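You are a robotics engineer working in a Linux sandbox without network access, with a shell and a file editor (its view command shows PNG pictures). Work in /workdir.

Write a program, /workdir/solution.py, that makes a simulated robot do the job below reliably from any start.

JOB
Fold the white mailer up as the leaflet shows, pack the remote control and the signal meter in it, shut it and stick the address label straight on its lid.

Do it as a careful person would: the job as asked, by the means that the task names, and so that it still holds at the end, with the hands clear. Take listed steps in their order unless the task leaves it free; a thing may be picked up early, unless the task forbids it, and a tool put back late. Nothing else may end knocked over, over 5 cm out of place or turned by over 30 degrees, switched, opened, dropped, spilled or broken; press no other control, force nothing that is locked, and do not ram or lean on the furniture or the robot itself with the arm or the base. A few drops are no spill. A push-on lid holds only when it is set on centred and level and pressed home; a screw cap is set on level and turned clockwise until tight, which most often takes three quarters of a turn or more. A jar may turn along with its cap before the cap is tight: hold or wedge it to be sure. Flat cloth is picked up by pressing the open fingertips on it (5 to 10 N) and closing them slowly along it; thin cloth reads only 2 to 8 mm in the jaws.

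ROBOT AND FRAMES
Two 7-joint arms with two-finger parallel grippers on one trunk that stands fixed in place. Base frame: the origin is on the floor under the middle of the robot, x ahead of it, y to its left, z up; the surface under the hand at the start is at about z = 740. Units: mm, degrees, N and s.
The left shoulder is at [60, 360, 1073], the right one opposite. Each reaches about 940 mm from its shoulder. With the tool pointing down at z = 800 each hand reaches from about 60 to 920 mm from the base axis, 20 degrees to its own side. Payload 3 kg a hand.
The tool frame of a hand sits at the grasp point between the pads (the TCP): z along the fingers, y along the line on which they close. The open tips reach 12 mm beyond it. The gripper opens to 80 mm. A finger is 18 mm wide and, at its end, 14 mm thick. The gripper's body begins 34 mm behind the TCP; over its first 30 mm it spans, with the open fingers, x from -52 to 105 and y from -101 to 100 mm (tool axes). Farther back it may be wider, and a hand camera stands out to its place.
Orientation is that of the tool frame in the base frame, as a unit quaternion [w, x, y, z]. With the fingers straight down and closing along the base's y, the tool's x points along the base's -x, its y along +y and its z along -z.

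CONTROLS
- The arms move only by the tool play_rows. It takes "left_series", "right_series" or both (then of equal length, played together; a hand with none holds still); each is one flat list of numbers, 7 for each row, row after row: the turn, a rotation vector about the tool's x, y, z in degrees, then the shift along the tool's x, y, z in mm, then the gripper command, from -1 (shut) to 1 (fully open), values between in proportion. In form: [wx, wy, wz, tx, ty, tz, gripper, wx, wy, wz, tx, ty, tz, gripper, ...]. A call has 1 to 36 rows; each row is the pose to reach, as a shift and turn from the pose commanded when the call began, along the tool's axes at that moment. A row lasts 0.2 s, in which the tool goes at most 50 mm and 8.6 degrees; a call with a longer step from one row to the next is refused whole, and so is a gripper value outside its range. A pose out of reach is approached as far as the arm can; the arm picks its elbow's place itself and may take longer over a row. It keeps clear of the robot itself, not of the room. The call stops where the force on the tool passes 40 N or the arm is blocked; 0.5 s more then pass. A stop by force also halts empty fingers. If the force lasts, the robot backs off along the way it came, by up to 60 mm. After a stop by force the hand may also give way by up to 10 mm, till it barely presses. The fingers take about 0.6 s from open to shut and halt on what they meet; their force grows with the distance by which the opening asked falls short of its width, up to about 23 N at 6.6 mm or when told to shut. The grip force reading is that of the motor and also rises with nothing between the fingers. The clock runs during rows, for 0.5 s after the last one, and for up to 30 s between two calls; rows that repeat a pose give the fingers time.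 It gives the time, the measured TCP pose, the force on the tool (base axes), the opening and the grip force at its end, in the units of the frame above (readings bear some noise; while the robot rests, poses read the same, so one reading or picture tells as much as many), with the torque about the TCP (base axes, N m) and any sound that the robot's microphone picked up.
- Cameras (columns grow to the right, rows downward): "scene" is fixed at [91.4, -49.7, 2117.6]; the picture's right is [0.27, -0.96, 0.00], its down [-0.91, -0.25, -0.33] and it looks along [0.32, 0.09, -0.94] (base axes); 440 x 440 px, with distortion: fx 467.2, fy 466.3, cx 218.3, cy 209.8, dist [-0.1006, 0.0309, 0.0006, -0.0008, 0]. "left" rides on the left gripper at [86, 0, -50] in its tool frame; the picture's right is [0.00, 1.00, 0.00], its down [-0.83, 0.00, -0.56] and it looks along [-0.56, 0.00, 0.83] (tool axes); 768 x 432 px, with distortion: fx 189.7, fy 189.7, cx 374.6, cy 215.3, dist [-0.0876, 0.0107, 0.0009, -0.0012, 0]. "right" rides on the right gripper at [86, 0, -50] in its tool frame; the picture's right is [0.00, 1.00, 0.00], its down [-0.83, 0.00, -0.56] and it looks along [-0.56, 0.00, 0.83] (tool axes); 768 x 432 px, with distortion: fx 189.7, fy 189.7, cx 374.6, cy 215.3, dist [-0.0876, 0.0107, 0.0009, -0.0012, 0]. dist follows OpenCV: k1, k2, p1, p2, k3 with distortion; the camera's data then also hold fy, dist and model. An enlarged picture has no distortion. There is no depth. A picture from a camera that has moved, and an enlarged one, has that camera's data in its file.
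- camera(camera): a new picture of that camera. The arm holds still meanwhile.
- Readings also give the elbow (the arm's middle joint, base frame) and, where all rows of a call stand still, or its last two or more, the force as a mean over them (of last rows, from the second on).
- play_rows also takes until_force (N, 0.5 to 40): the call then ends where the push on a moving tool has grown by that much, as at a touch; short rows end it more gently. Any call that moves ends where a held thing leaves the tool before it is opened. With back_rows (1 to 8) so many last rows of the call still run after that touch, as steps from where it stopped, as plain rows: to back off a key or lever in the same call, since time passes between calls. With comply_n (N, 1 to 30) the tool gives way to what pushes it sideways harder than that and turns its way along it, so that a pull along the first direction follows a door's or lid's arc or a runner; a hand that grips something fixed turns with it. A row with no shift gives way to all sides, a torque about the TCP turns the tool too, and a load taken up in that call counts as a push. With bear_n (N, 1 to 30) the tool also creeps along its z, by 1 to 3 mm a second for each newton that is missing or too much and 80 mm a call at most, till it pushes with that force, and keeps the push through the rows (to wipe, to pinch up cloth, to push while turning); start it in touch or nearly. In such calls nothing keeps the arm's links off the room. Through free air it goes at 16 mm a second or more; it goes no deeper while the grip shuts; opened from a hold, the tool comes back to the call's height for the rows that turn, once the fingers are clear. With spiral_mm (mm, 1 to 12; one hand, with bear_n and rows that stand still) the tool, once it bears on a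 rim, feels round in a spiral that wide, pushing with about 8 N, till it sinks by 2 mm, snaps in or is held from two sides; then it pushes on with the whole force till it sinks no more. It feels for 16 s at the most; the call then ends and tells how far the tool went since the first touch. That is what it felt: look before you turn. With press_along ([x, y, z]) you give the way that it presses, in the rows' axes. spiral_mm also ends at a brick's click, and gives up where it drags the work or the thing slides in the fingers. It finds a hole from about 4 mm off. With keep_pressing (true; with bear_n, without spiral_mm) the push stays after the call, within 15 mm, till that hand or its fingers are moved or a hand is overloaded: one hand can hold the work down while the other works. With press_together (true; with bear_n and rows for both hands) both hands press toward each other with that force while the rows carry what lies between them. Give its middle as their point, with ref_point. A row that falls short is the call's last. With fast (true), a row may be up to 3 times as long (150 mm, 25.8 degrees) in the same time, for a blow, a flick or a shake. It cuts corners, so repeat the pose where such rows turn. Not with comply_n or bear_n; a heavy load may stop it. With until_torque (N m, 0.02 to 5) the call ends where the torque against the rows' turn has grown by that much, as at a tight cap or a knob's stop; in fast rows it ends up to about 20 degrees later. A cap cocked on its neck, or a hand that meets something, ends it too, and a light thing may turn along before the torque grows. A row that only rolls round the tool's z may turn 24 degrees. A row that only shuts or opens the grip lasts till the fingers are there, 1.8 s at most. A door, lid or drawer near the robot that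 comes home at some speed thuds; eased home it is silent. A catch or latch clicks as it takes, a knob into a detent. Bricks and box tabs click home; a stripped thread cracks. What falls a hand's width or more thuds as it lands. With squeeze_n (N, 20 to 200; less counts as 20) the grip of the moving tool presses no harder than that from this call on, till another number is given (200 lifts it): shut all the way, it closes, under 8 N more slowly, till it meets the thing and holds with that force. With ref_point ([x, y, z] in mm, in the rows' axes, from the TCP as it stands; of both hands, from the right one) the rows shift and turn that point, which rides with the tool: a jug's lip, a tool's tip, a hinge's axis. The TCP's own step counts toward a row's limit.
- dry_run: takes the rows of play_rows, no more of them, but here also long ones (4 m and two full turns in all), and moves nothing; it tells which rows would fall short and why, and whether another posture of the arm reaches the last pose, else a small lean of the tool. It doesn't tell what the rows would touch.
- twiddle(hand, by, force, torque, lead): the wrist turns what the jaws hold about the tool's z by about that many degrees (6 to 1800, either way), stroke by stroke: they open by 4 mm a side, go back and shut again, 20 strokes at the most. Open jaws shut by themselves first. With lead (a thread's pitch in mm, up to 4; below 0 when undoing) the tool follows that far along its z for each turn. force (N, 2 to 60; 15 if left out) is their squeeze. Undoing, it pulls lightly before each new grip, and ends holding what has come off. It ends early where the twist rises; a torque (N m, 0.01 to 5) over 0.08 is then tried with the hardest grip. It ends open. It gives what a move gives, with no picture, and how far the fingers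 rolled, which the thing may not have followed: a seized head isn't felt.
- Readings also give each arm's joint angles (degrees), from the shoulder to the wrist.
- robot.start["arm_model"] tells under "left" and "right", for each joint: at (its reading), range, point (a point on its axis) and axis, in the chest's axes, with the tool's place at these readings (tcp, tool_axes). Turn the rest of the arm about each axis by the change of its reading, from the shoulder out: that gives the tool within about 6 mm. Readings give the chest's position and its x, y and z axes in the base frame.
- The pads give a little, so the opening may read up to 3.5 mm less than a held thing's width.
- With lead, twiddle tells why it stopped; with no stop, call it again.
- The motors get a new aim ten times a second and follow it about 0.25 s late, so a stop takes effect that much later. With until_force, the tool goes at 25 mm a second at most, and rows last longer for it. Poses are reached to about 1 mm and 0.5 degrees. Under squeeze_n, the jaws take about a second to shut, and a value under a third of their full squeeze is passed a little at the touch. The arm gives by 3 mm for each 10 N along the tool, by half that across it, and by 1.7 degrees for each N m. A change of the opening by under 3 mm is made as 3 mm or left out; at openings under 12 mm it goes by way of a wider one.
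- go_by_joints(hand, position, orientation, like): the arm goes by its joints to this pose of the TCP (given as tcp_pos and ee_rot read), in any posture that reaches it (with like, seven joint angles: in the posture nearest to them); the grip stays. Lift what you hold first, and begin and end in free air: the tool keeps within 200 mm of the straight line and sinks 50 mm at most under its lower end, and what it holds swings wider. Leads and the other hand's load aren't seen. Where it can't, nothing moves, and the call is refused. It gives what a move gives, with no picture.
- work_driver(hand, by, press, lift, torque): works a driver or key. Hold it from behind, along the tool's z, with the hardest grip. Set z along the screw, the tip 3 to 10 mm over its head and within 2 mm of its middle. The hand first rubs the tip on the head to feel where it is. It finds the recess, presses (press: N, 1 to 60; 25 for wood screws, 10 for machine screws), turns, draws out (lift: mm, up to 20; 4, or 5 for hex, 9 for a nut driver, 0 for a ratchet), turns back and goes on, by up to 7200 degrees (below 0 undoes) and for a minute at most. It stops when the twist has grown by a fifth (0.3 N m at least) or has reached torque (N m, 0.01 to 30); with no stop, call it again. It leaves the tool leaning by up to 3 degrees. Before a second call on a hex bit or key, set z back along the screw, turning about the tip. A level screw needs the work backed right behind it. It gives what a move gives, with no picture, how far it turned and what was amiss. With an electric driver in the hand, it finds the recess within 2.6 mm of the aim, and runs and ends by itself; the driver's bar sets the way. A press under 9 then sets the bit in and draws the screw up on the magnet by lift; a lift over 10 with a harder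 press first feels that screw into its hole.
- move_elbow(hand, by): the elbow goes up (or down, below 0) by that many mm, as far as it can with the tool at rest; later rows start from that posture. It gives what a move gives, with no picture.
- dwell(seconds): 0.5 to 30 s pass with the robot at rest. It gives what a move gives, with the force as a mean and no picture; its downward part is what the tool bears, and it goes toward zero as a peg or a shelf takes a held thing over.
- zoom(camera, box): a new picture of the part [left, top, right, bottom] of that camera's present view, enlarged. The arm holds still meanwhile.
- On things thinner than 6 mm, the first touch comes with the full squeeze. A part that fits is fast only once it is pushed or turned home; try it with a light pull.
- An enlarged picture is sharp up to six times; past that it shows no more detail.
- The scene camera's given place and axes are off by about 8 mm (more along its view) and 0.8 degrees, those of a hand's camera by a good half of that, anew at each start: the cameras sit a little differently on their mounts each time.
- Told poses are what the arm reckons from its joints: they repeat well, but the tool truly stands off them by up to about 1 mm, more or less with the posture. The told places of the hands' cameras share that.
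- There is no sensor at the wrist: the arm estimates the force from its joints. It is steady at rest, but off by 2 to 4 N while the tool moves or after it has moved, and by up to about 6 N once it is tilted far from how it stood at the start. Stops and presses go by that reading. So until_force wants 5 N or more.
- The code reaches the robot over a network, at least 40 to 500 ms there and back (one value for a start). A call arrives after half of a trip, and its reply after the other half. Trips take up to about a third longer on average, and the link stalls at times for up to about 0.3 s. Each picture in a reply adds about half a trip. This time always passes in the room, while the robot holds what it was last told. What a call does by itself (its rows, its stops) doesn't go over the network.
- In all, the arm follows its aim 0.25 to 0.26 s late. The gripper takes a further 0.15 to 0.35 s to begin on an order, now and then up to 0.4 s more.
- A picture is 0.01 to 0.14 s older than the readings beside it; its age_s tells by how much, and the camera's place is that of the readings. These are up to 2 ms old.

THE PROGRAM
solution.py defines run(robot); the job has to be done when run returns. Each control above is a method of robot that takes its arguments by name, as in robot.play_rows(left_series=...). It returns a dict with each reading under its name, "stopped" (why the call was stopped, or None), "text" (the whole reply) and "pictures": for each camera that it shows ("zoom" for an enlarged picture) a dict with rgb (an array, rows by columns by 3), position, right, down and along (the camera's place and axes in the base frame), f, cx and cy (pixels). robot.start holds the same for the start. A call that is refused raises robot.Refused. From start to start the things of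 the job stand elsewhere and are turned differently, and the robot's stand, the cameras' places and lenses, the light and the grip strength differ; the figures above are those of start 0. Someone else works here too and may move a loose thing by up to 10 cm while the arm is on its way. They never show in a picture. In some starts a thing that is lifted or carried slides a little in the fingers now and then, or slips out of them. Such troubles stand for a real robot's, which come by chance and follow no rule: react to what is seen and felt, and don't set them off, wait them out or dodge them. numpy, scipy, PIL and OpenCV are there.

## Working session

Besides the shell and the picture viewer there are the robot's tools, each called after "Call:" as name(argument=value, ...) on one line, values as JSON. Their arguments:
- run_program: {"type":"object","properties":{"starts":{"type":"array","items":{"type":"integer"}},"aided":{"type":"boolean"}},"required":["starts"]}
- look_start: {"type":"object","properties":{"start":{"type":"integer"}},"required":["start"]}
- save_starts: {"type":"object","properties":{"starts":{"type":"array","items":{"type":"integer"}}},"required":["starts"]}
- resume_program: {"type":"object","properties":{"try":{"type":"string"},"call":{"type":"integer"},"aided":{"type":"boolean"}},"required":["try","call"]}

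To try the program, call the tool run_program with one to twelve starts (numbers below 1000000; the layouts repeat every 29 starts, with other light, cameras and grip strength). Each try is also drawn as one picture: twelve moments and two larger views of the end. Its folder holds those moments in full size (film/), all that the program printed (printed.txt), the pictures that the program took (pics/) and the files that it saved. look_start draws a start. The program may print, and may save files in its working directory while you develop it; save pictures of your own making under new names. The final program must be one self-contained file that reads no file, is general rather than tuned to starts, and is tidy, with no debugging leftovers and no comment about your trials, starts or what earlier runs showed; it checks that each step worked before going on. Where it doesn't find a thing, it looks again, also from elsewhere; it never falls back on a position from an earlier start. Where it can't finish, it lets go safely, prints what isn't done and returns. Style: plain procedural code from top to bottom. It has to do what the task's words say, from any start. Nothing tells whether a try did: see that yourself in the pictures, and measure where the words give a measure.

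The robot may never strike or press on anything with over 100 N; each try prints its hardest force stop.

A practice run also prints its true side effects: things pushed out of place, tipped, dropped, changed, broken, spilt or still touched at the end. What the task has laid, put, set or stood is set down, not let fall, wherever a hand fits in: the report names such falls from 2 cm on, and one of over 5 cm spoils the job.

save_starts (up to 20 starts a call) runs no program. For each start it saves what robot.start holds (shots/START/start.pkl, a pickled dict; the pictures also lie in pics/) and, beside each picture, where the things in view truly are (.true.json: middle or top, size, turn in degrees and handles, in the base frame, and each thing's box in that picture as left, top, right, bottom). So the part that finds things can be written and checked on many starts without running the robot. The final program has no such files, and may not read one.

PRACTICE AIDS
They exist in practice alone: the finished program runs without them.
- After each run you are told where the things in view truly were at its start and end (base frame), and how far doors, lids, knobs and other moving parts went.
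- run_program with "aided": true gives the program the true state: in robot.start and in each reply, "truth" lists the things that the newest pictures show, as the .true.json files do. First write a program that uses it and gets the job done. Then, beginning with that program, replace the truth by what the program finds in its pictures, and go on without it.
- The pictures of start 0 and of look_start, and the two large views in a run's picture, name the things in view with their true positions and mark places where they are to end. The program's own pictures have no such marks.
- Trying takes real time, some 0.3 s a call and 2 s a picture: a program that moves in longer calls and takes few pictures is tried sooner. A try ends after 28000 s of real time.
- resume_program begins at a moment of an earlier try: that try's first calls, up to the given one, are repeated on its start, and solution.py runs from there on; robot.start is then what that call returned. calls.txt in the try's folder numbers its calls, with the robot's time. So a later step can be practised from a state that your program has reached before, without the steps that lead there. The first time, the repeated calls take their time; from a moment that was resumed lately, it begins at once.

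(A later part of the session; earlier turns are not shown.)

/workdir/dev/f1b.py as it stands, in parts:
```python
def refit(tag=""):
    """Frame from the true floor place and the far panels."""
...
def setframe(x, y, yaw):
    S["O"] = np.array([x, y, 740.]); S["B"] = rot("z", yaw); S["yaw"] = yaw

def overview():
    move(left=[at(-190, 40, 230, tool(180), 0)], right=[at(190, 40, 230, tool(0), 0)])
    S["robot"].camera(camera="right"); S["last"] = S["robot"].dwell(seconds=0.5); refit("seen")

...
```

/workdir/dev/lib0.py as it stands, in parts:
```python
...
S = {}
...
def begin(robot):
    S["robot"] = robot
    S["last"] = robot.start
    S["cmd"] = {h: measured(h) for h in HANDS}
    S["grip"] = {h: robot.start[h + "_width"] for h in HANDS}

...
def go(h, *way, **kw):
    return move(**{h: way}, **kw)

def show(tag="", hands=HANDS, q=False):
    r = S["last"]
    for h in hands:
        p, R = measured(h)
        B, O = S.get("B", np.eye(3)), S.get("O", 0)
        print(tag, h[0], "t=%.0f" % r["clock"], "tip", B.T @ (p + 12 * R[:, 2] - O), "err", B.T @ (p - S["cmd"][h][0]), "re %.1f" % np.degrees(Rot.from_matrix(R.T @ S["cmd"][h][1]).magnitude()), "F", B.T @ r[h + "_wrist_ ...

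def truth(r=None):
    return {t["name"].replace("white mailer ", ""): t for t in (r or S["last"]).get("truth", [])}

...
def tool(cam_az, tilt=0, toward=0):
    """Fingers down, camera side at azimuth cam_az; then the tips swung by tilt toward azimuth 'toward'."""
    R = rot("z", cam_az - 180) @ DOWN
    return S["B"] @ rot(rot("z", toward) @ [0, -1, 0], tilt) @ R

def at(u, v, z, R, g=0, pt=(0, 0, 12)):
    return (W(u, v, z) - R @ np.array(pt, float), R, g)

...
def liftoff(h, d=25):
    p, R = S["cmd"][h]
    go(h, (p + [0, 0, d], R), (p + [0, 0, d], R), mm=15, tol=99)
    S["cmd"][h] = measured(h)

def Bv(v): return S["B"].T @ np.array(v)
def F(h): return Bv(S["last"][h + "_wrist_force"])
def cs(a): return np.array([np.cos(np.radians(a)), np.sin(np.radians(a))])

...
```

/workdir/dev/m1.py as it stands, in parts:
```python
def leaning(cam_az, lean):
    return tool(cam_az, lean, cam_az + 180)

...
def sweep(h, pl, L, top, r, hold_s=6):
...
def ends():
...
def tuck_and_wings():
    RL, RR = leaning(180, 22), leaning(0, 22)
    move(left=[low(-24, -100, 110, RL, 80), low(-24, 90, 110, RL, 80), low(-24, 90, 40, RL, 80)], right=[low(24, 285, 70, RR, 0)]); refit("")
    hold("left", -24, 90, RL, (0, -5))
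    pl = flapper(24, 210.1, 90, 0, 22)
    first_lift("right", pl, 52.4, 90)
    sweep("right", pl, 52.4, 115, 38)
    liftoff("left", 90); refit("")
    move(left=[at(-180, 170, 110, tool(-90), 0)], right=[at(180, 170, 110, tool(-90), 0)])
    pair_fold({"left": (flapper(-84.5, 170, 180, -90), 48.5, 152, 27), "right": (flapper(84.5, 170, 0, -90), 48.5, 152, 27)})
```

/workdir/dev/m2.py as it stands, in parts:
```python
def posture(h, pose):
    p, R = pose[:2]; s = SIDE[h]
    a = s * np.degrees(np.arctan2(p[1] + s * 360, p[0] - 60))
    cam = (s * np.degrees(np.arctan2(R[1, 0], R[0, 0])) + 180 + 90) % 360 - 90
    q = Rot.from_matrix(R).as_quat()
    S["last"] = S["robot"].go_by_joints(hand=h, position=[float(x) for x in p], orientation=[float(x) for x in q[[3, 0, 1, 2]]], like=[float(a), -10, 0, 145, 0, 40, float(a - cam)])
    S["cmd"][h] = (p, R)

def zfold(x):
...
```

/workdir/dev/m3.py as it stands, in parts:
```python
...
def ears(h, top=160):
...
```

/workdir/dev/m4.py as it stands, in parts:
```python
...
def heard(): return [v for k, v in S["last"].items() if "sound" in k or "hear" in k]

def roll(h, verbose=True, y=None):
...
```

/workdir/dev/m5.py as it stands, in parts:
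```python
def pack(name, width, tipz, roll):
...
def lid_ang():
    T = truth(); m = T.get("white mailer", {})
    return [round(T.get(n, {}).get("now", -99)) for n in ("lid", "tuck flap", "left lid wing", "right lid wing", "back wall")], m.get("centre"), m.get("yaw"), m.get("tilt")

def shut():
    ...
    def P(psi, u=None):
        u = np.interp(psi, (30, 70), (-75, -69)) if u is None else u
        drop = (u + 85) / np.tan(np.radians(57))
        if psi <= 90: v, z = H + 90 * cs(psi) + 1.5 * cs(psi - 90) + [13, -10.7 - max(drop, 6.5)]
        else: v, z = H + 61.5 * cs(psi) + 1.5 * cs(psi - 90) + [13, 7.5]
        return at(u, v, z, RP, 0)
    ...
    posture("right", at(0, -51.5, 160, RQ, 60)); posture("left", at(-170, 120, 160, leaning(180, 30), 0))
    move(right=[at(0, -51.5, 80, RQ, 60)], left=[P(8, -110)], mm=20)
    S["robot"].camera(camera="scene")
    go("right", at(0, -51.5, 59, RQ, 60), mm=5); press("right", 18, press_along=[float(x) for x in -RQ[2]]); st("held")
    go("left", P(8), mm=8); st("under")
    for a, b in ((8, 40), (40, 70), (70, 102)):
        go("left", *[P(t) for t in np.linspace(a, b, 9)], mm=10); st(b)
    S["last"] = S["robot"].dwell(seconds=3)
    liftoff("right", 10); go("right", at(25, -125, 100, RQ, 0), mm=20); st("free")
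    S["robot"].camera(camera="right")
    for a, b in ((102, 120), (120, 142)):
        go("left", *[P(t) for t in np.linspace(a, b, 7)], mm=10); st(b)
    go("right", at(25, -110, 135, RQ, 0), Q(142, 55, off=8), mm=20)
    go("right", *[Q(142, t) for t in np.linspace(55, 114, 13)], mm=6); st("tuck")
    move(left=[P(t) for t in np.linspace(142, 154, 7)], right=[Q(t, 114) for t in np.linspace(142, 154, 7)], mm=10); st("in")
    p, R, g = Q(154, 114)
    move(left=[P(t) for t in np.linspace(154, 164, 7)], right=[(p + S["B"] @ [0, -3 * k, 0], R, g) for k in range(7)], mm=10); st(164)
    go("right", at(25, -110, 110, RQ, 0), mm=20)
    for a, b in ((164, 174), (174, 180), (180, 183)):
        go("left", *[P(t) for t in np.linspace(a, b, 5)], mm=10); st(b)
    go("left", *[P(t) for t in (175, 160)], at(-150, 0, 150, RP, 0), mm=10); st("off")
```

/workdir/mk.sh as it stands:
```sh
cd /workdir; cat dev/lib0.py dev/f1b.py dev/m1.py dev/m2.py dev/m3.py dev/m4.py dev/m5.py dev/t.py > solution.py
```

View /workdir/pics/m.png

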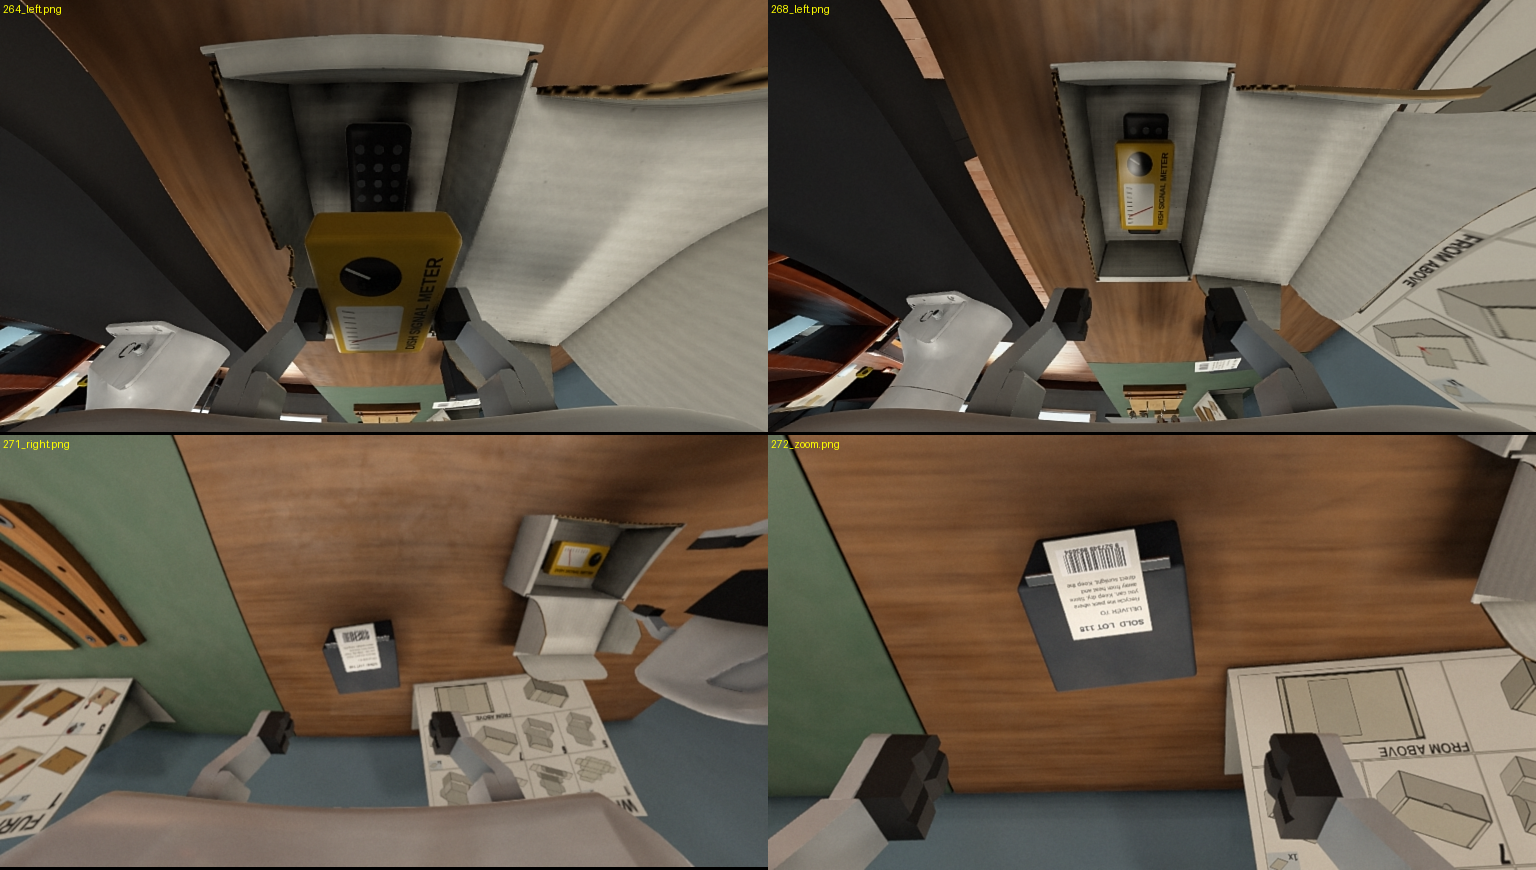

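Call:
resume_program(try="061_start1", call=222, aided=true)

```text
start 1: the program crashed; ended at 503 s after 1 calls; force stops 0; side effects: none; picture: runs/062_start1/film.png
truly, at the start (base frame, mm): white mailer middle [376.0, -50.0, 741.0], turned -88.0 degrees; remote control middle [443.0, 286.0, 748.0], turned -112.0 degrees; white mailer inside top [380.0, -50.0, 743.0], turned -88.0 degrees; signal meter middle [667.0, 296.0, 748.0], turned -174.0 degrees; address label middle [560.0, -399.0, 815.0], turned -82.0 degrees; label feeder middle [601.0, -393.0, 777.0], turned -82.0 degrees; white mailer right lid wing middle [540.0, -151.0, 741.0], turned to 0.0 degrees (shut 90.0, open 0.0); white mailer right back ear middle [459.0, -162.0, 741.0], turned to 0.0 degrees (shut 90.0, open 0.0); leaflet middle [790.0, -65.0, 873.0], turned -85.0 degrees; white mailer right inner wall middle [381.0, -240.0, 741.0], turned to -0.0 degrees (shut 90.0, open 0.0); white mailer right wall top middle [380.0, -208.0, 741.0], turned to -0.0 degrees (shut 90.0, open 0.0); white mailer left lid wing middle [534.0, 61.0, 741.0], turned to 0.0 degrees (shut 90.0, open 0.0); white mailer right outer wall middle [380.0, -175.0, 741.0], turned to -0.0 degrees (shut 90.0, open 0.0); white mailer tuck flap middle [612.0, -43.0, 741.0], turned to -0.0 degrees (shut 90.0, open 0.0); white mailer lid middle [537.0, -45.0, 741.0], turned to -0.0 degrees (shut 90.0, open 0.0); white mailer left back ear middle [453.0, 67.0, 741.0], turned to 0.0 degrees (shut 90.0, open 0.0)
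truly, at the end (base frame, mm): white mailer middle [424.0, -49.0, 741.0], turned -91.0 degrees; remote control middle [426.0, -50.0, 751.0], turned -91.0 degrees; white mailer inside top [428.0, -50.0, 743.0], turned -91.0 degrees; signal meter middle [425.0, -49.0, 767.0], turned 89.0 degrees; address label middle [560.0, -399.0, 815.0], turned -82.0 degrees; white mailer lid middle [526.0, -51.0, 810.0], turned to -78.2 degrees (shut 90.0, open 0.0); white mailer right wall top middle [423.0, -142.0, 801.0], turned to 90.0 degrees (shut 90.0, open 0.0); white mailer left wall top middle [426.0, 43.0, 800.0], turned to 90.9 degrees (shut 90.0, open 0.0); white mailer back wall middle [477.0, -50.0, 771.0], turned to 88.8 degrees (shut 90.0, open 0.0); white mailer front wall middle [372.0, -49.0, 771.0], turned to 89.0 degrees (shut 90.0, open 0.0); white mailer right lid wing middle [521.0, -136.0, 831.0], turned to 87.5 degrees (shut 90.0, open 0.0); white mailer left lid wing middle [524.0, 34.0, 831.0], turned to 88.0 degrees (shut 90.0, open 0.0); white mailer right inner wall middle [423.0, -138.0, 772.0], turned to 89.3 degrees (shut 90.0, open 0.0); white mailer left inner wall middle [426.0, 39.0, 772.0], turned to 88.4 degrees (shut 90.0, open 0.0); white mailer right outer wall middle [423.0, -146.0, 771.0], turned to 89.5 degrees (shut 90.0, open 0.0); white mailer left outer wall middle [426.0, 47.0, 771.0], turned to 89.5 degrees (shut 90.0, open 0.0)
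truly, parts that move: white mailer right lid wing turns from 90 (shut) to 0 (open) degrees: 0 at the start, 0 to 87.5 on the way, 87.5 at the end; white mailer right back ear turns from 90 (shut) to 0 (open) degrees: 0 at the start, 0 to 0 on the way, 0 at the end; white mailer right inner wall turns from 90 (shut) to 0 (open) degrees: -0 at the start, -0 to 89.3 on the way, 89.3 at the end; white mailer right wall top turns from 90 (shut) to 0 (open) degrees: -0 at the start, -0 to 90 on the way, 90 at the end; white mailer left lid wing turns from 90 (shut) to 0 (open) degrees: 0 at the start, 0 to 88 on the way, 88 at the end; white mailer right outer wall turns from 90 (shut) to 0 (open) degrees: -0 at the start, -0 to 89.5 on the way, 89.5 at the end; white mailer tuck flap turns from 90 (shut) to 0 (open) degrees: -0 at the start, -0 to 64.6 on the way, 64.5 at the end; white mailer lid turns from 90 (shut) to 0 (open) degrees: -0 at the start, -78.2 to -0 on the way, -78.2 at the end
Traceback (most recent call last):
  File "solution.py", line 449, in run
    shut(); robot.camera(camera="right")
    ~~~~^^
  File "solution.py", line 425, in shut
    posture("right", at(0, -51.5, 160, RQ, 60)); posture("left", at(-170, 120, 160, leaning(180, 30), 0))
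    ~~~~~~~^^^^^^^^^^^^^^^^^^^^^^^^^^^^^^^^^^^^
  File "solution.py", line 282, in posture
    S["last"] = S["robot"].go_by_joints(hand=h, position=[float(x) for x in p], orientation=[float(x) for x in q[[3, 0, 1, 2]]], like=[float(a), -10, 0, 145, 0, 40, float(a - cam)])
                ~~~~~~~~~~~~~~~~~~~~~~~^^^^^^^^^^^^^^^^^^^^^^^^^^^^^^^^^^^^^^^^^^^^^^^^^^^^^^^^^^^^^^^^^^^^^^^^^^^^^^^^^^^^^^^^^^^^^^^^^^^^^^^^^^^^^^^^^^^^^^^^^^^^^^^^^^^^^^^^^^^^^^
Refused: it found no way there; nothing moved
```

```bash
cd /workdir; python - <<'E'
s=open('dev/m5.py').read()
s=s.replace('''posture("right", at(0, -51.5, 160, RQ, 60)); posture("left", at(-170, 120, 160, leaning(180, 30), 0))''','''posture("left", at(-170, 120, 160, leaning(180, 30), 0)); posture("right", at(0, -51.5, 160, RQ, 60))''')
open('dev/m5.py','w').write(s)
E
sh mk.sh
```

```text
(no output)
```

Call:
resume_program(try="061_start1", call=222, aided=true)

```text
start 1: the program ran to its end; ended at 552 s after 26 calls; force stops 0; side effects: none; picture: runs/063_start1/film.png
truly, at the start (base frame, mm): white mailer middle [376.0, -50.0, 741.0], turned -88.0 degrees; remote control middle [443.0, 286.0, 748.0], turned -112.0 degrees; white mailer inside top [380.0, -50.0, 743.0], turned -88.0 degrees; signal meter middle [667.0, 296.0, 748.0], turned -174.0 degrees; address label middle [560.0, -399.0, 815.0], turned -82.0 degrees; label feeder middle [601.0, -393.0, 777.0], turned -82.0 degrees; white mailer right lid wing middle [540.0, -151.0, 741.0], turned to 0.0 degrees (shut 90.0, open 0.0); white mailer right back ear middle [459.0, -162.0, 741.0], turned to 0.0 degrees (shut 90.0, open 0.0); leaflet middle [790.0, -65.0, 873.0], turned -85.0 degrees; white mailer right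 inner wall middle [381.0, -240.0, 741.0], turned to -0.0 degrees (shut 90.0, open 0.0); white mailer right wall top middle [380.0, -208.0, 741.0], turned to -0.0 degrees (shut 90.0, open 0.0); white mailer left lid wing middle [534.0, 61.0, 741.0], turned to 0.0 degrees (shut 90.0, open 0.0); white mailer right outer wall middle [380.0, -175.0, 741.0], turned to -0.0 degrees (shut 90.0, open 0.0); white mailer tuck flap middle [612.0, -43.0, 741.0], turned to -0.0 degrees (shut 90.0, open 0.0); white mailer lid middle [537.0, -45.0, 741.0], turned to -0.0 degrees (shut 90.0, open 0.0); white mailer left back ear middle [453.0, 67.0, 741.0], turned to 0.0 degrees (shut 90.0, open 0.0)
truly, at the end (base frame, mm): white mailer middle [423.0, -41.0, 741.0], turned -73.0 degrees; remote control middle [424.0, -40.0, 751.0], turned -77.0 degrees; white mailer inside top [426.0, -40.0, 743.0], turned -73.0 degrees; signal meter middle [424.0, -39.0, 767.0], turned 103.0 degrees; address label middle [560.0, -399.0, 815.0], turned -82.0 degrees; white mailer left lid wing middle [406.0, 42.0, 835.0], turned to 88.0 degrees (shut 90.0, open 0.0); white mailer tuck flap middle [401.0, -48.0, 895.0], turned to 47.0 degrees (shut 90.0, open 0.0); white mailer front wall middle [373.0, -56.0, 771.0], turned to 90.2 degrees (shut 90.0, open 0.0); white mailer left wall top middle [396.0, 47.0, 800.0], turned to 90.9 degrees (shut 90.0, open 0.0); white mailer left outer wall middle [395.0, 51.0, 771.0], turned to 89.5 degrees (shut 90.0, open 0.0); white mailer left inner wall middle [397.0, 44.0, 772.0], turned to 88.4 degrees (shut 90.0, open 0.0); white mailer lid middle [448.0, -34.0, 845.0], turned to 27.0 degrees (shut 90.0, open 0.0); white mailer right lid wing middle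 [454.0, -121.0, 835.0], turned to 88.8 degrees (shut 90.0, open 0.0); white mailer right front ear middle [421.0, -138.0, 769.0], turned to 89.4 degrees (shut 90.0, open 0.0); white mailer right wall top middle [449.0, -130.0, 801.0], turned to 90.0 degrees (shut 90.0, open 0.0); white mailer right inner wall middle [448.0, -127.0, 772.0], turned to 89.3 degrees (shut 90.0, open 0.0)
truly, parts that move: white mailer right lid wing turns from 90 (shut) to 0 (open) degrees: 0 at the start, 0 to 88.8 on the way, 88.8 at the end; white mailer right back ear turns from 90 (shut) to 0 (open) degrees: 0 at the start, 0 to 0 on the way, 0 at the end; white mailer right inner wall turns from 90 (shut) to 0 (open) degrees: -0 at the start, -0 to 89.3 on the way, 89.3 at the end; white mailer right wall top turns from 90 (shut) to 0 (open) degrees: -0 at the start, -0 to 90 on the way, 90 at the end; white mailer left lid wing turns from 90 (shut) to 0 (open) degrees: 0 at the start, 0 to 88.8 on the way, 88 at the end; white mailer right outer wall turns from 90 (shut) to 0 (open) degrees: -0 at the start, -0 to 89.5 on the way, 89.5 at the end; white mailer tuck flap turns from 90 (shut) to 0 (open) degrees: -0 at the start, -0 to 96.8 on the way, 47 at the end; white mailer lid turns from 90 (shut) to 0 (open) degrees: -0 at the start, -78.2 to 85.6 on the way, 27 at the end
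held [-99, 64, 88, -99, 89] [424.0, -49.0, 741.0] -91.0 0 [ 0  2 -2] [ 2 -3 19]
under [-78, 64, 88, -99, 89] [424.0, -49.0, 741.0] -91.0 0 [ 1  2 -2] [ 1 -3 19]
40 [-53, 64, 88, -99, 90] [424.0, -49.0, 742.0] -91.0 1 [-1  2 -2] [ 2 -2 19]
70 [-23, 64, 88, -99, 91] [425.0, -50.0, 742.0] -92.0 0 [-6  4  0] [ 1  0 19]
102 [10, 64, 88, -99, 91] [425.0, -51.0, 742.0] -92.0 0 [1 3 1] [ 0  0 19]
free [5, 64, 88, -99, 91] [422.0, -51.0, 741.0] -90.0 0 [ 0  2 -1] [-2  1  0]
120 [13, 64, 88, 88, 91] [415.0, -52.0, 741.0] -87.0 0 [0 3 0] [-1  0  1]
142 [37, 64, 88, 88, 91] [414.0, -52.0, 741.0] -87.0 0 [1 2 0] [-1 -1  1]
tuck [34, 97, 88, 88, 91] [428.0, -52.0, 741.0] -73.0 0 [0 2 3] [ 0 -4  1]
in [48, 94, 88, 88, 90] [433.0, -50.0, 742.0] -71.0 0 [0 2 9] [ 2 -4 -1]
164 [62, 64, 88, 88, 90] [431.0, -49.0, 747.0] -72.0 4 [-3  5 16] [ 5 -5 -3]
174 [80, 47, 89, 89, 90] [427.0, -47.0, 741.0] -76.0 0 [1 0 1] [-1 -1  0]
180 [85, 47, 89, 89, 91] [428.0, -47.0, 741.0] -76.0 0 [-1  2  5] [-1 -1  0]
183 [86, 47, 89, 89, 91] [428.0, -47.0, 741.0] -76.0 0 [-1  2 16] [-1 -1  0]
off [27, 47, 88, 89, -99] [423.0, -41.0, 741.0] -73.0 0 [ 0  1 -2] [-2 -1  1]
```

```bash
cd /workdir; tail -2 runs/063*/calls.txt; cat >> dev/m5.py <<'E'

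def astride(psi, tau, gap=0, up=0, r1=68, r2=28, u=0):
    H = np.array([52.5, 60.5])
    A = H + r1 * cs(psi) + 1.5 * cs(psi - 90)
    B = H + 99.6 * cs(psi) + r2 * cs(psi + tau) + 1.5 * cs(psi + tau - 90)
    d = A - B; roll = np.degrees(np.arctan2(d[1], d[0])); m = (A + B) / 2 + up * cs(roll + 90)
    return at(u, *m, tool(0, roll, 90), np.hypot(*d) + gap)

def tuck_in(psi0, tau0):
    def st(tag): print(tag, *lid_ang(), F("right").round().astype(int), S["last"]["right_width"], *heard())
    posture("right", astride(psi0, tau0, 16, 70)); S["robot"].camera(camera="left")
    go("right", astride(psi0, tau0, 16), mm=10); st("on")
    for k0, k1 in ((0, 0.33), (0.33, 0.66), (0.66, 1)):
        go("right", *[astride(psi0 + (142 - psi0) * k, tau0 + (115 - tau0) * k) for k in np.linspace(k0, k1, 8)], mm=6, deg=5); st(k1)
    go("right", *[astride(p, 115) for p in np.linspace(142, 157, 8)], mm=6, deg=5); st("in")
    H = np.array([52.5, 60.5]); R0 = astride(157, 115)[1]
    def K(psi, roll, w):
        R = tool(0, roll, 90); sy = np.sign(Bv(R[:, 1])[1])
        return at(0, *(H + 68 * cs(psi) + 1.5 * cs(psi - 90)), R, w, (0, sy * w / 2, 12))
    r0 = np.degrees(np.arcsin(Bv(R0[:, 2])[1]))
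    for a, b in ((157, 168), (168, 178), (178, 181), (181, 184), (184, 187)):
        go("right", *[K(p, np.interp(p, (157, 178), (r0, -3)), np.interp(p, (157, 166), (36, 44))) for p in np.linspace(a, b, 6)], mm=6, deg=5, tol=20); st(b)
    S["last"] = S["robot"].dwell(seconds=2); st("dwell")
    go("right", K(170, -3, 44), at(0, 0, 160, tool(0), 44), mm=8); st("off")
E
cat > dev/t.py <<'E'

def run(robot):
    begin(robot); setframe(423, -41, -73); S["grip"]["left"] = 0; S["grip"]["right"] = 0
    go("left", at(-200, 0, 220, tool(180), 0)); go("right", at(25, -110, 230, tool(270), 0))
    tuck_in(117, 47)
E
sh mk.sh
```

```text
247 551.6 s play_rows
248 551.6 s camera
```

Call:
resume_program(try="063_start1", call=247, aided=true)

```text
start 1: the program ran to its end; ended at 585 s after 16 calls; force stops 0; side effects: none; picture: runs/064_start1/film.png
truly, at the start (base frame, mm): white mailer middle [376.0, -50.0, 741.0], turned -88.0 degrees; remote control middle [443.0, 286.0, 748.0], turned -112.0 degrees; white mailer inside top [380.0, -50.0, 743.0], turned -88.0 degrees; signal meter middle [667.0, 296.0, 748.0], turned -174.0 degrees; address label middle [560.0, -399.0, 815.0], turned -82.0 degrees; label feeder middle [601.0, -393.0, 777.0], turned -82.0 degrees; white mailer right lid wing middle [540.0, -151.0, 741.0], turned to 0.0 degrees (shut 90.0, open 0.0); white mailer right back ear middle [459.0, -162.0, 741.0], turned to 0.0 degrees (shut 90.0, open 0.0); leaflet middle [790.0, -65.0, 873.0], turned -85.0 degrees; white mailer right inner wall middle [381.0, -240.0, 741.0], turned to -0.0 degrees (shut 90.0, open 0.0); white mailer right wall top middle [380.0, -208.0, 741.0], turned to -0.0 degrees (shut 90.0, open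 0.0); white mailer left lid wing middle [534.0, 61.0, 741.0], turned to 0.0 degrees (shut 90.0, open 0.0); white mailer right outer wall middle [380.0, -175.0, 741.0], turned to -0.0 degrees (shut 90.0, open 0.0); white mailer tuck flap middle [612.0, -43.0, 741.0], turned to -0.0 degrees (shut 90.0, open 0.0); white mailer lid middle [537.0, -45.0, 741.0], turned to -0.0 degrees (shut 90.0, open 0.0); white mailer left back ear middle [453.0, 67.0, 741.0], turned to 0.0 degrees (shut 90.0, open 0.0)
truly, at the end (base frame, mm): white mailer middle [445.0, -34.0, 741.0], turned -73.0 degrees; remote control middle [442.0, -35.0, 751.0], turned -77.0 degrees; signal meter middle [441.0, -34.0, 767.0], turned 103.0 degrees; address label middle [560.0, -399.0, 815.0], turned -82.0 degrees; white mailer tuck flap middle [413.0, -44.0, 884.0], turned to 47.1 degrees (shut 90.0, open 0.0); white mailer lid middle [465.0, -28.0, 841.0], turned to 34.8 degrees (shut 90.0, open 0.0); white mailer right lid wing middle [473.0, -115.0, 828.0], turned to 88.9 degrees (shut 90.0, open 0.0); white mailer left lid wing middle [424.0, 48.0, 828.0], turned to 88.0 degrees (shut 90.0, open 0.0); white mailer front wall middle [396.0, -49.0, 771.0], turned to 90.8 degrees (shut 90.0, open 0.0); white mailer right wall top middle [472.0, -123.0, 801.0], turned to 89.9 degrees (shut 90.0, open 0.0); white mailer left wall top middle [419.0, 55.0, 800.0], turned to 90.9 degrees (shut 90.0, open 0.0); white mailer back wall middle [494.0, -20.0, 771.0], turned to 91.1 degrees (shut 90.0, open 0.0); white mailer right inner wall middle [471.0, -119.0, 772.0], turned to 89.4 degrees (shut 90.0, open 0.0); white mailer left outer wall middle [418.0, 58.0, 771.0], turned to 89.5 degrees (shut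 90.0, open 0.0); white mailer right outer wall middle [473.0, -126.0, 771.0], turned to 89.5 degrees (shut 90.0, open 0.0); leaflet middle [790.0, -65.0, 873.0], turned -85.0 degrees
truly, parts that move: white mailer right lid wing turns from 90 (shut) to 0 (open) degrees: 0 at the start, 0 to 88.9 on the way, 88.9 at the end; white mailer right back ear turns from 90 (shut) to 0 (open) degrees: 0 at the start, 0 to 89.5 on the way, 89.5 at the end; white mailer right inner wall turns from 90 (shut) to 0 (open) degrees: -0 at the start, -0 to 89.4 on the way, 89.4 at the end; white mailer right wall top turns from 90 (shut) to 0 (open) degrees: -0 at the start, -0 to 90 on the way, 89.9 at the end; white mailer left lid wing turns from 90 (shut) to 0 (open) degrees: 0 at the start, 0 to 88.9 on the way, 88 at the end; white mailer right outer wall turns from 90 (shut) to 0 (open) degrees: -0 at the start, -0 to 89.5 on the way, 89.5 at the end; white mailer tuck flap turns from 90 (shut) to 0 (open) degrees: -0 at the start, -0 to 96.8 on the way, 47.1 at the end; white mailer lid turns from 90 (shut) to 0 (open) degrees: -0 at the start, -78.2 to 87.5 on the way, 34.8 at the end
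on [27, 47, 88, 89, 91] [423.0, -41.0, 741.0] -73.0 0 [-1 -1  1] 71.5
0.33 [37, 64, 88, 89, 91] [423.0, -41.0, 741.0] -73.0 0 [-1  0  1] 51.4
0.66 [50, 68, 88, 89, 90] [434.0, -39.0, 741.0] -73.0 0 [-1 -1  2] 42.8
1 [60, 69, 88, 89, 90] [443.0, -35.0, 741.0] -73.0 0 [-2 -1  3] 36.0
in [72, 66, 88, 89, 91] [445.0, -34.0, 741.0] -73.0 0 [-1 -2  3] 36.0
168 [80, 60, 89, 89, 91] [446.0, -34.0, 741.0] -73.0 0 [-1  0  2] 44.2
178 [86, 49, 89, 89, 91] [445.0, -34.0, 741.0] -73.0 0 [-1 -2  6] 44.0
181 [86, 43, 89, 89, 91] [445.0, -34.0, 741.0] -73.0 0 [ 1 -4 13] 43.7
184 [87, 36, 89, 89, 91] [445.0, -34.0, 741.0] -73.0 0 [ 2 -5 22] 43.4
187 [88, 27, 89, 89, 91] [445.0, -34.0, 741.0] -73.0 0 [ 3 -8 28] 43.1
dwell [88, 24, 89, 89, 91] [445.0, -34.0, 741.0] -73.0 0 [ 3 -8 27] 43.1
off [35, 47, 88, 89, 91] [445.0, -34.0, 741.0] -73.0 0 [-1 -1 -1] 44.2
```

```bash
cd /workdir; tail -1 runs/064*/calls.txt; python - <<'E'
s=open('dev/m5.py').read()
s=s.replace("r1=68, r2=28, u=0","r1=80, r2=27, u=0").replace("H + 68 * cs","H + 80 * cs").replace("(36, 44)","(28, 34)").replace("K(170, -3, 44), at(0, 0, 160, tool(0), 44)","K(170, -3, 34), at(0, -40, 200, tool(0), 34)")
s=s.replace('''    posture("right", astride(psi0, tau0, 16, 70))''','''    RF = leaning(90, 45); fence = lambda v, z: at(0, v + 3, z, RF, 80, (-6, 0, 9))
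    posture("left", fence(80, 150)); go("left", fence(65, 35), fence(53.3, 35), mm=15); show("fence", ["left"], q=True)
    posture("right", astride(psi0, tau0, 16, 70))''')
open('dev/m5.py','w').write(s)
E
cat > dev/t.py <<'E'

def run(robot):
    begin(robot); setframe(445, -34, -73); S["grip"]["left"] = 0; S["grip"]["right"] = 44
    go("right", at(150, -110, 230, tool(270), 0))
    tuck_in(125, 60)
E
sh mk.sh
```

```text
263 585.3 s play_rows
```

Call:
resume_program(try="064_start1", call=263, aided=true)

```text
start 1: the program crashed; ended at 594 s after 4 calls; force stops 0; side effects: mailer back is still touched; picture: runs/065_start1/film.png
truly, at the start (base frame, mm): white mailer middle [376.0, -50.0, 741.0], turned -88.0 degrees; remote control middle [443.0, 286.0, 748.0], turned -112.0 degrees; white mailer inside top [380.0, -50.0, 743.0], turned -88.0 degrees; signal meter middle [667.0, 296.0, 748.0], turned -174.0 degrees; address label middle [560.0, -399.0, 815.0], turned -82.0 degrees; label feeder middle [601.0, -393.0, 777.0], turned -82.0 degrees; white mailer right lid wing middle [540.0, -151.0, 741.0], turned to 0.0 degrees (shut 90.0, open 0.0); white mailer right back ear middle [459.0, -162.0, 741.0], turned to 0.0 degrees (shut 90.0, open 0.0); leaflet middle [790.0, -65.0, 873.0], turned -85.0 degrees; white mailer right inner wall middle [381.0, -240.0, 741.0], turned to -0.0 degrees (shut 90.0, open 0.0); white mailer right wall top middle [380.0, -208.0, 741.0], turned to -0.0 degrees (shut 90.0, open 0.0); white mailer left lid wing middle [534.0, 61.0, 741.0], turned to 0.0 degrees (shut 90.0, open 0.0); white mailer right outer wall middle [380.0, -175.0, 741.0], turned to -0.0 degrees (shut 90.0, open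 0.0); white mailer tuck flap middle [612.0, -43.0, 741.0], turned to -0.0 degrees (shut 90.0, open 0.0); white mailer lid middle [537.0, -45.0, 741.0], turned to -0.0 degrees (shut 90.0, open 0.0); white mailer left back ear middle [453.0, 67.0, 741.0], turned to 0.0 degrees (shut 90.0, open 0.0)
truly, at the end (base frame, mm): white mailer middle [445.0, -34.0, 741.0], turned -73.0 degrees; remote control middle [442.0, -34.0, 751.0], turned -76.0 degrees; white mailer inside top [449.0, -33.0, 743.0], turned -73.0 degrees; signal meter middle [441.0, -33.0, 767.0], turned 104.0 degrees; address label middle [560.0, -399.0, 815.0], turned -82.0 degrees; white mailer back wall middle [494.0, -19.0, 771.0], turned to 91.1 degrees (shut 90.0, open 0.0); white mailer lid middle [465.0, -28.0, 841.0], turned to 34.6 degrees (shut 90.0, open 0.0); white mailer left inner wall middle [419.0, 51.0, 772.0], turned to 88.4 degrees (shut 90.0, open 0.0); white mailer right inner wall middle [471.0, -119.0, 772.0], turned to 89.4 degrees (shut 90.0, open 0.0); white mailer left wall top middle [418.0, 55.0, 800.0], turned to 90.9 degrees (shut 90.0, open 0.0); white mailer left outer wall middle [417.0, 58.0, 771.0], turned to 89.5 degrees (shut 90.0, open 0.0); white mailer right wall top middle [472.0, -123.0, 801.0], turned to 89.9 degrees (shut 90.0, open 0.0); white mailer right outer wall middle [473.0, -126.0, 771.0], turned to 89.5 degrees (shut 90.0, open 0.0); white mailer left lid wing middle [424.0, 49.0, 829.0], turned to 88.0 degrees (shut 90.0, open 0.0); white mailer right lid wing middle [473.0, -114.0, 829.0], turned to 88.9 degrees (shut 90.0, open 0.0); white mailer front wall middle [396.0, -49.0, 771.0], turned to 90.8 degrees (shut 90.0, open 0.0)
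truly, parts that move: white mailer right lid wing turns from 90 (shut) to 0 (open) degrees: 0 at the start, 0 to 88.9 on the way, 88.9 at the end; white mailer right back ear turns from 90 (shut) to 0 (open) degrees: 0 at the start, 0 to 0 on the way, 0 at the end; white mailer right inner wall turns from 90 (shut) to 0 (open) degrees: -0 at the start, -0 to 89.4 on the way, 89.4 at the end; white mailer right wall top turns from 90 (shut) to 0 (open) degrees: -0 at the start, -0 to 90 on the way, 89.9 at the end; white mailer left lid wing turns from 90 (shut) to 0 (open) degrees: 0 at the start, 0 to 88.9 on the way, 88 at the end; white mailer right outer wall turns from 90 (shut) to 0 (open) degrees: -0 at the start, -0 to 89.5 on the way, 89.5 at the end; white mailer tuck flap turns from 90 (shut) to 0 (open) degrees: -0 at the start, -0 to 68.9 on the way, 48.2 at the end; white mailer lid turns from 90 (shut) to 0 (open) degrees: -0 at the start, -0 to 87.3 on the way, 34.6 at the end
fence l t=594 tip [-0.4 58.5 28.5] err [-0.4  0.  -0.1] re 0.1 F [1.3 0.1 0.4] w 79.7 [   9   53   25   91   12   72 -139]
Traceback (most recent call last):
  File "solution.py", line 476, in run
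    tuck_in(125, 60)
    ~~~~~~~^^^^^^^^^
  File "solution.py", line 458, in tuck_in
    posture("right", astride(psi0, tau0, 16, 70)); S["robot"].camera(camera="left")
    ~~~~~~~^^^^^^^^^^^^^^^^^^^^^^^^^^^^^^^^^^^^^^
  File "solution.py", line 282, in posture
    S["last"] = S["robot"].go_by_joints(hand=h, position=[float(x) for x in p], orientation=[float(x) for x in q[[3, 0, 1, 2]]], like=[float(a), -10, 0, 145, 0, 40, float(a - cam)])
                ~~~~~~~~~~~~~~~~~~~~~~~^^^^^^^^^^^^^^^^^^^^^^^^^^^^^^^^^^^^^^^^^^^^^^^^^^^^^^^^^^^^^^^^^^^^^^^^^^^^^^^^^^^^^^^^^^^^^^^^^^^^^^^^^^^^^^^^^^^^^^^^^^^^^^^^^^^^^^^^^^^^^^
Refused: it found no way there; nothing moved
```

```bash
cd /workdir; ls runs/065*/film; python -c "
from PIL import Image; import glob
f=sorted(glob.glob('runs/065*/film/*.png'))[-1]; im=Image.open(f); print(im.size); im.resize((880,880),Image.LANCZOS).save('pics/m.png')"
```

```text
00_548s.png
01_548s.png
02_548s.png
03_577s.png
04_577s.png
05_577s.png
06_577s.png
07_577s.png
08_577s.png
09_594s.png
10_594s.png
11_594s.png
(640, 400)
```

View /workdir/pics/m.png

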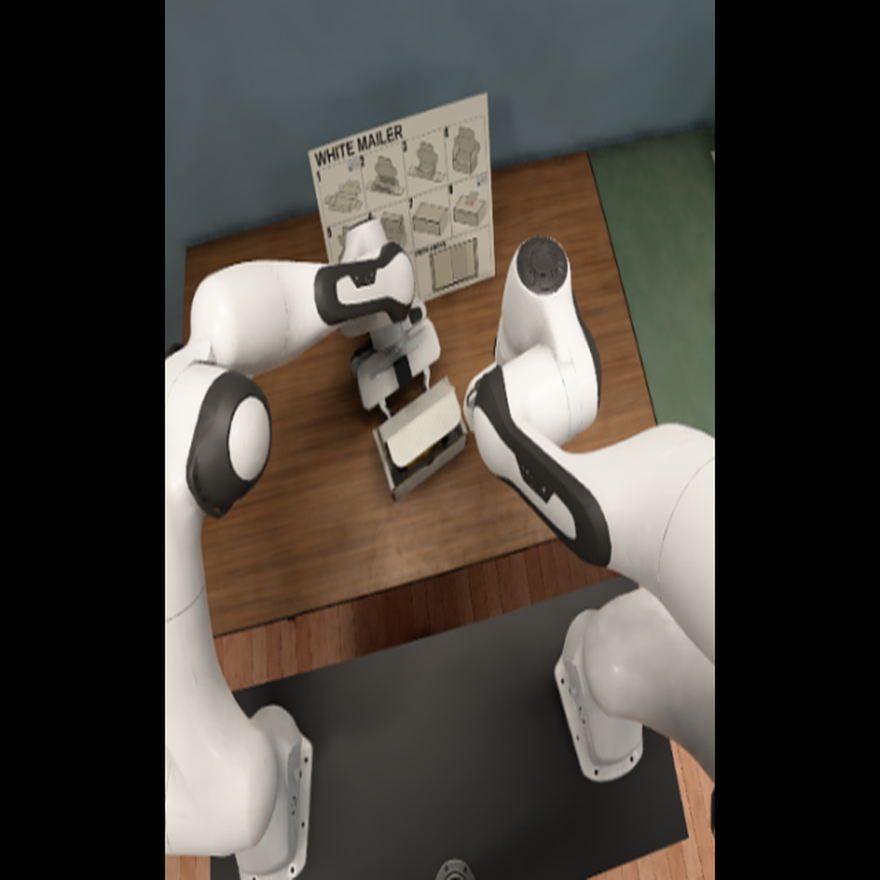

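```bash
cd /workdir; tail -1 runs/065*/calls.txt; python - <<'E'
s=open('dev/m5.py').read()
s=s.replace('''    posture("left", fence(80, 150)); go("left", fence(65, 35), fence(53.3, 35), mm=15); show("fence", ["left"], q=True)
    posture("right", astride(psi0, tau0, 16, 70))''','''    posture("right", at(60, -60, 220, tool(0), 60)); go("right", astride(psi0, tau0, 16, 50))''')
open('dev/m5.py','w').write(s)
E
cat > dev/t.py <<'E'

def run(robot):
    begin(robot); setframe(445, -34, -73); S["grip"]["left"] = 80; S["grip"]["right"] = 0
    tuck_in(125, 60)
E
sh mk.sh
```

```text
266 594.3 s play_rows
```

Call:
resume_program(try="065_start1", call=266, aided=true)

```text
start 1: the program ran to its end; ended at 598 s after 2 calls; force stops 0; side effects: none; picture: runs/066_start1/film.png
truly, at the start (base frame, mm): white mailer middle [376.0, -50.0, 741.0], turned -88.0 degrees; remote control middle [443.0, 286.0, 748.0], turned -112.0 degrees; white mailer inside top [380.0, -50.0, 743.0], turned -88.0 degrees; signal meter middle [667.0, 296.0, 748.0], turned -174.0 degrees; address label middle [560.0, -399.0, 815.0], turned -82.0 degrees; label feeder middle [601.0, -393.0, 777.0], turned -82.0 degrees; white mailer right lid wing middle [540.0, -151.0, 741.0], turned to 0.0 degrees (shut 90.0, open 0.0); white mailer right back ear middle [459.0, -162.0, 741.0], turned to 0.0 degrees (shut 90.0, open 0.0); leaflet middle [790.0, -65.0, 873.0], turned -85.0 degrees; white mailer right inner wall middle [381.0, -240.0, 741.0], turned to -0.0 degrees (shut 90.0, open 0.0); white mailer right wall top middle [380.0, -208.0, 741.0], turned to -0.0 degrees (shut 90.0, open 0.0); white mailer left lid wing middle [534.0, 61.0, 741.0], turned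 to 0.0 degrees (shut 90.0, open 0.0); white mailer right outer wall middle [380.0, -175.0, 741.0], turned to -0.0 degrees (shut 90.0, open 0.0); white mailer tuck flap middle [612.0, -43.0, 741.0], turned to -0.0 degrees (shut 90.0, open 0.0); white mailer lid middle [537.0, -45.0, 741.0], turned to -0.0 degrees (shut 90.0, open 0.0); white mailer left back ear middle [453.0, 67.0, 741.0], turned to 0.0 degrees (shut 90.0, open 0.0)
truly, at the end (base frame, mm): white mailer middle [444.0, -34.0, 741.0], turned -73.0 degrees; remote control middle [441.0, -34.0, 751.0], turned -76.0 degrees; signal meter middle [440.0, -34.0, 767.0], turned 104.0 degrees; address label middle [560.0, -399.0, 815.0], turned -82.0 degrees; white mailer back wall middle [493.0, -19.0, 771.0], turned to 91.1 degrees (shut 90.0, open 0.0); white mailer lid middle [465.0, -28.0, 841.0], turned to 34.5 degrees (shut 90.0, open 0.0); white mailer tuck flap middle [412.0, -44.0, 884.0], turned to 48.2 degrees (shut 90.0, open 0.0); white mailer left wall top middle [417.0, 54.0, 800.0], turned to 90.9 degrees (shut 90.0, open 0.0); white mailer left outer wall middle [416.0, 58.0, 771.0], turned to 89.5 degrees (shut 90.0, open 0.0); white mailer right wall top middle [471.0, -123.0, 801.0], turned to 89.9 degrees (shut 90.0, open 0.0); white mailer left lid wing middle [423.0, 48.0, 829.0], turned to 88.0 degrees (shut 90.0, open 0.0); white mailer right outer wall middle [472.0, -126.0, 771.0], turned to 89.5 degrees (shut 90.0, open 0.0); white mailer right lid wing middle [473.0, -114.0, 829.0], turned to 88.9 degrees (shut 90.0, open 0.0); white mailer front wall middle [395.0, -49.0, 771.0], turned to 90.8 degrees (shut 90.0, open 0.0); leaflet middle [790.0, -65.0, 873.0], turned -85.0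 degrees; label feeder middle [601.0, -393.0, 777.0], turned -82.0 degrees
truly, parts that move: white mailer right lid wing turns from 90 (shut) to 0 (open) degrees: 0 at the start, 0 to 88.9 on the way, 88.9 at the end; white mailer right back ear turns from 90 (shut) to 0 (open) degrees: 0 at the start, 0 to 0 on the way, 0 at the end; white mailer right inner wall turns from 90 (shut) to 0 (open) degrees: -0 at the start, -0 to 89.4 on the way, 89.4 at the end; white mailer right wall top turns from 90 (shut) to 0 (open) degrees: -0 at the start, -0 to 89.9 on the way, 89.9 at the end; white mailer left lid wing turns from 90 (shut) to 0 (open) degrees: 0 at the start, 0 to 88 on the way, 88 at the end; white mailer right outer wall turns from 90 (shut) to 0 (open) degrees: -0 at the start, -0 to 89.5 on the way, 89.5 at the end; white mailer tuck flap turns from 90 (shut) to 0 (open) degrees: -0 at the start, -0 to 48.2 on the way, 48.2 at the end; white mailer lid turns from 90 (shut) to 0 (open) degrees: -0 at the start, -0 to 34.6 on the way, 34.5 at the end
NOTE {'right hand out of reach, approached as far as the arm can': 'row 2 (row 2: the arm would meet the other arm; short by 26.0 mm and 5.0 degrees)'}
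OFF l t=598 tip [-0.6 58.3 28.8] err [-0.1 -0.3  0.2] re 0.1 F [ 1.3 -0.4  0.1] w 79.7 [   9   53   25   91   12   72 -139]
OFF r t=598 tip [ 35.2 -33.5 204.5] err [ 35.2 -41.   24.1] re 11.7 F [-0.7  0.1  0.4] w 58.4 [ 36  -1   0 137   4  52 -73]
```

```bash
cd /workdir; for r in 029 043 044 055; do echo == $r; sed -n '/^def run/,$p' runs/${r}_start1/solution.py; done; cat runs/043*/printed.txt | head -30
```

```text
== 029
def run(robot):
    begin(robot); refit(); overview()
    shift(335, -20, -90)
    move(left=[at(-180, 40, 110, tool(180), 0), at(-22, -130, 100, tool(180), 0)], right=[at(150, 40, 110, tool(45), 80), at(-22, 150, 60, tool(90), 80)])
    hold("right", -22, 150, tool(90))
    fold("left", flapper(-22, -51.5, -90, 180), 59, 152, 44, -90)
    liftoff("right", 60)
    move(left=[at(-60, -60, 120, tool(180), 80), at(0, 60, 100, tool(270), 80)], right=[at(40, 230, 120, tool(45), 0), at(0, 270, 100, tool(0), 0)])
    refit("")
    hold("left", 0, 70, tool(270))
    fold("right", flapper(0, 210.1, 90, 0), 52.4, 115, 38, 90)
    liftoff("left", 80); refit("")
    move(left=[at(-180, 170, 110, tool(-90), 0)], right=[at(180, 170, 110, tool(-90), 0)])
    pair_fold({"left": (flapper(-84.5, 170, 180, -90), 48.5, 152, 27), "right": (flapper(84.5, 170, 0, -90), 48.5, 152, 27)})
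    move(left=[at(-180, 100, 130, tool(180), 0), at(-20, -70, 120, tool(180), 0)], right=[at(180, 170, 130, tool(0), 0), at(20, 240, 120, tool(0), 0)])
== 043
def run(robot):
    begin(robot); refit(); ends(); tuck_and_wings(); zfold(430)
    ears("right"); refit(); ears("left"); ang("end", "left"); S["last"] = robot.dwell(seconds=0.5); refit()
== 044
def run(robot):
    begin(robot); setframe(430, -20, -90); S["grip"]["right"] = 0; zfold2()
    ears("right"); refit(); ears("left"); ang("end", "left"); S["last"] = robot.dwell(seconds=0.5); refit()
== 055
def run(robot):
    begin(robot); setframe(430, -20, -90); S["robot"].camera(camera="scene")
    ears("right"); refit(); ears("left"); overview(); roll("right", y=-50)
 [337.0, -20.0, 742.0] -90.0  
hold [ 0.7 -5.7 29.5] [-0.8  3.5 29.7] [17.1 29.5  6.2]
z [-0.9 -0.9  0.7]
push 6.9 ov 4.6
F [-2.3 -9.4  4.6]
lifted [337.0, -20.0, 741.0] -90.0  fw=46
rest [337.0, -20.0, 741.0] -90.0  fw=19
hold [ 2.6 -6.1 30. ] [ 0.2  1.6 28. ] [ 17.4 126.    6.5]
F [ -1.1 -13.5  10.3]
held [336.0, -21.0, 741.0] -90.0  fw=152 lfe=-40 rfe=-40
rest [336.0, -21.0, 742.0] -90.0  fw=88 lfe=-17 rfe=-17
 [334.0, -21.0, 742.0] -90.0  fw=88
hold [-1.3 -6.1 29.5] [-0.6 -3.6 31.4] [-17.9  90.2   6. ]
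z [-0.2 -0.5 -1. ]
push 7.4 ov 4.4
F [-0.7  7.2  0.3]
lifted [334.0, -21.0, 741.0] -90.0  tf=48 fw=88
rest [334.0, -21.0, 742.0] -90.0  tf=19 fw=88
F [-0.2  3.   1.7]
held [334.0, -21.0, 741.0] -90.0  tf=112 fw=88
rest [334.0, -21.0, 741.0] -90.0  tf=65 fw=88
 [334.0, -21.0, 742.0] -90.0  tf=65 fw=88 lfe=-17
F [-9.8  1.   1.5] [10.4 -0.4  1.7]
F [-8.2 -0.2  5.3] [ 9.4 -1.7  3.7]
lifted [334.0, -20.0, 742.0] -90.0  rlw=43 llw=44 tf=65
rest [334.0, -20.0, 742.0] -90.0  llw=17 rlw=17 tf=65
F [-1.  -0.1  1.6] [ 0.7 -1.   2.2]
held [331.0, -20.0, 742.0] -90.0  rlw=152 llw=150 tf=65
rest [330.0, -21.0, 742.0] -90.0  rlw=89 llw=88 tf=65
dragged [430.0, -20.0, 742.0] -90.0  rlw=90 tf=65 lfe=-17
```

```bash
cd /workdir; python - <<'E'
s=open('dev/m1.py').read()
s=s.replace('sweep("right", pl, 52.4, 115, 38)','sweep("right", pl, 52.4, 162, 38)')
open('dev/m1.py','w').write(s)
s=open('dev/m5.py').read()
i=s.index('    liftoff("right", 10); go("right", at(25, -125')
j=s.index('def astride')
s=s[:i]+'''    liftoff("right", 10); go("right", at(25, -125, 100, RQ, 0), mm=20); st("free")
    go("left", *[P(t) for t in np.linspace(102, 150, 14)], mm=10); S["last"] = S["robot"].dwell(seconds=4); st(150)
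    go("left", *[P(t) for t in np.linspace(150, 76, 14)], P(76, -130), at(-200, 60, 200, leaning(180, 30), 0), mm=20)
    go("right", at(120, -80, 220, tool(0), 60)); S["robot"].camera(camera="right"); S["last"] = S["robot"].dwell(seconds=0.5); refit("swung")

'''+s[j:]
i=s.index('def tuck_in'); j=s.index('    H = np.array([52.5, 60.5]); R0')
s=s[:i]+'''def tuck_in():
    def st(tag): print(tag, *lid_ang(), F("right").round().astype(int), S["last"]["right_width"], *heard())
    T = truth(); psi0 = 90 + T["lid"]["now"]; tau0 = T["tuck flap"]["now"]
    RF = leaning(90, 45); fence = lambda v, z: at(0, v + 3, z, RF, 80, (-6, 0, 9))
    posture("right", at(20, 0, 230, tool(0), 60)); go("right", astride(psi0, tau0, 24, 60)); go("right", astride(psi0, tau0, 24), mm=10); st("on")
    go("right", *[astride(p, tau0 + 3) for p in np.linspace(psi0, 140, 14)], mm=8, deg=5); st(140)
    go("left", at(-170, 100, 150, leaning(135, 35), 80), fence(110, 110), fence(70, 35)); go("left", fence(53.3, 35), mm=6); show("fence", ["left"], q=True)
    go("right", *[astride(140 + 4 * k, tau0 + (116 - tau0) * k) for k in np.linspace(0, 1, 8)], mm=6, deg=5); st("tuck")
    go("right", *[astride(p, 116) for p in np.linspace(144, 157, 8)], mm=6, deg=5); st("in")
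'''+s[j:]
open('dev/m5.py','w').write(s)
E
cat > dev/t.py <<'E'

def run(robot):
    begin(robot); refit(); ends(); tuck_and_wings(); zfold(430)
    ears("right"); refit(); ears("left"); overview(); roll("right", False, y=-50); overview(); roll("left", False); overview()
    go("right", at(250, 0, 220, tool(270), 80))
    posture("left", at(-300, 60, 260, tool(270), 80))
    pack("remote control", 40, 19.5, 4)
    pack("signal meter", 50, 26, 4)
    refit(); shut(); tuck_in()
E
sh mk.sh
```

```text
(no output)
```

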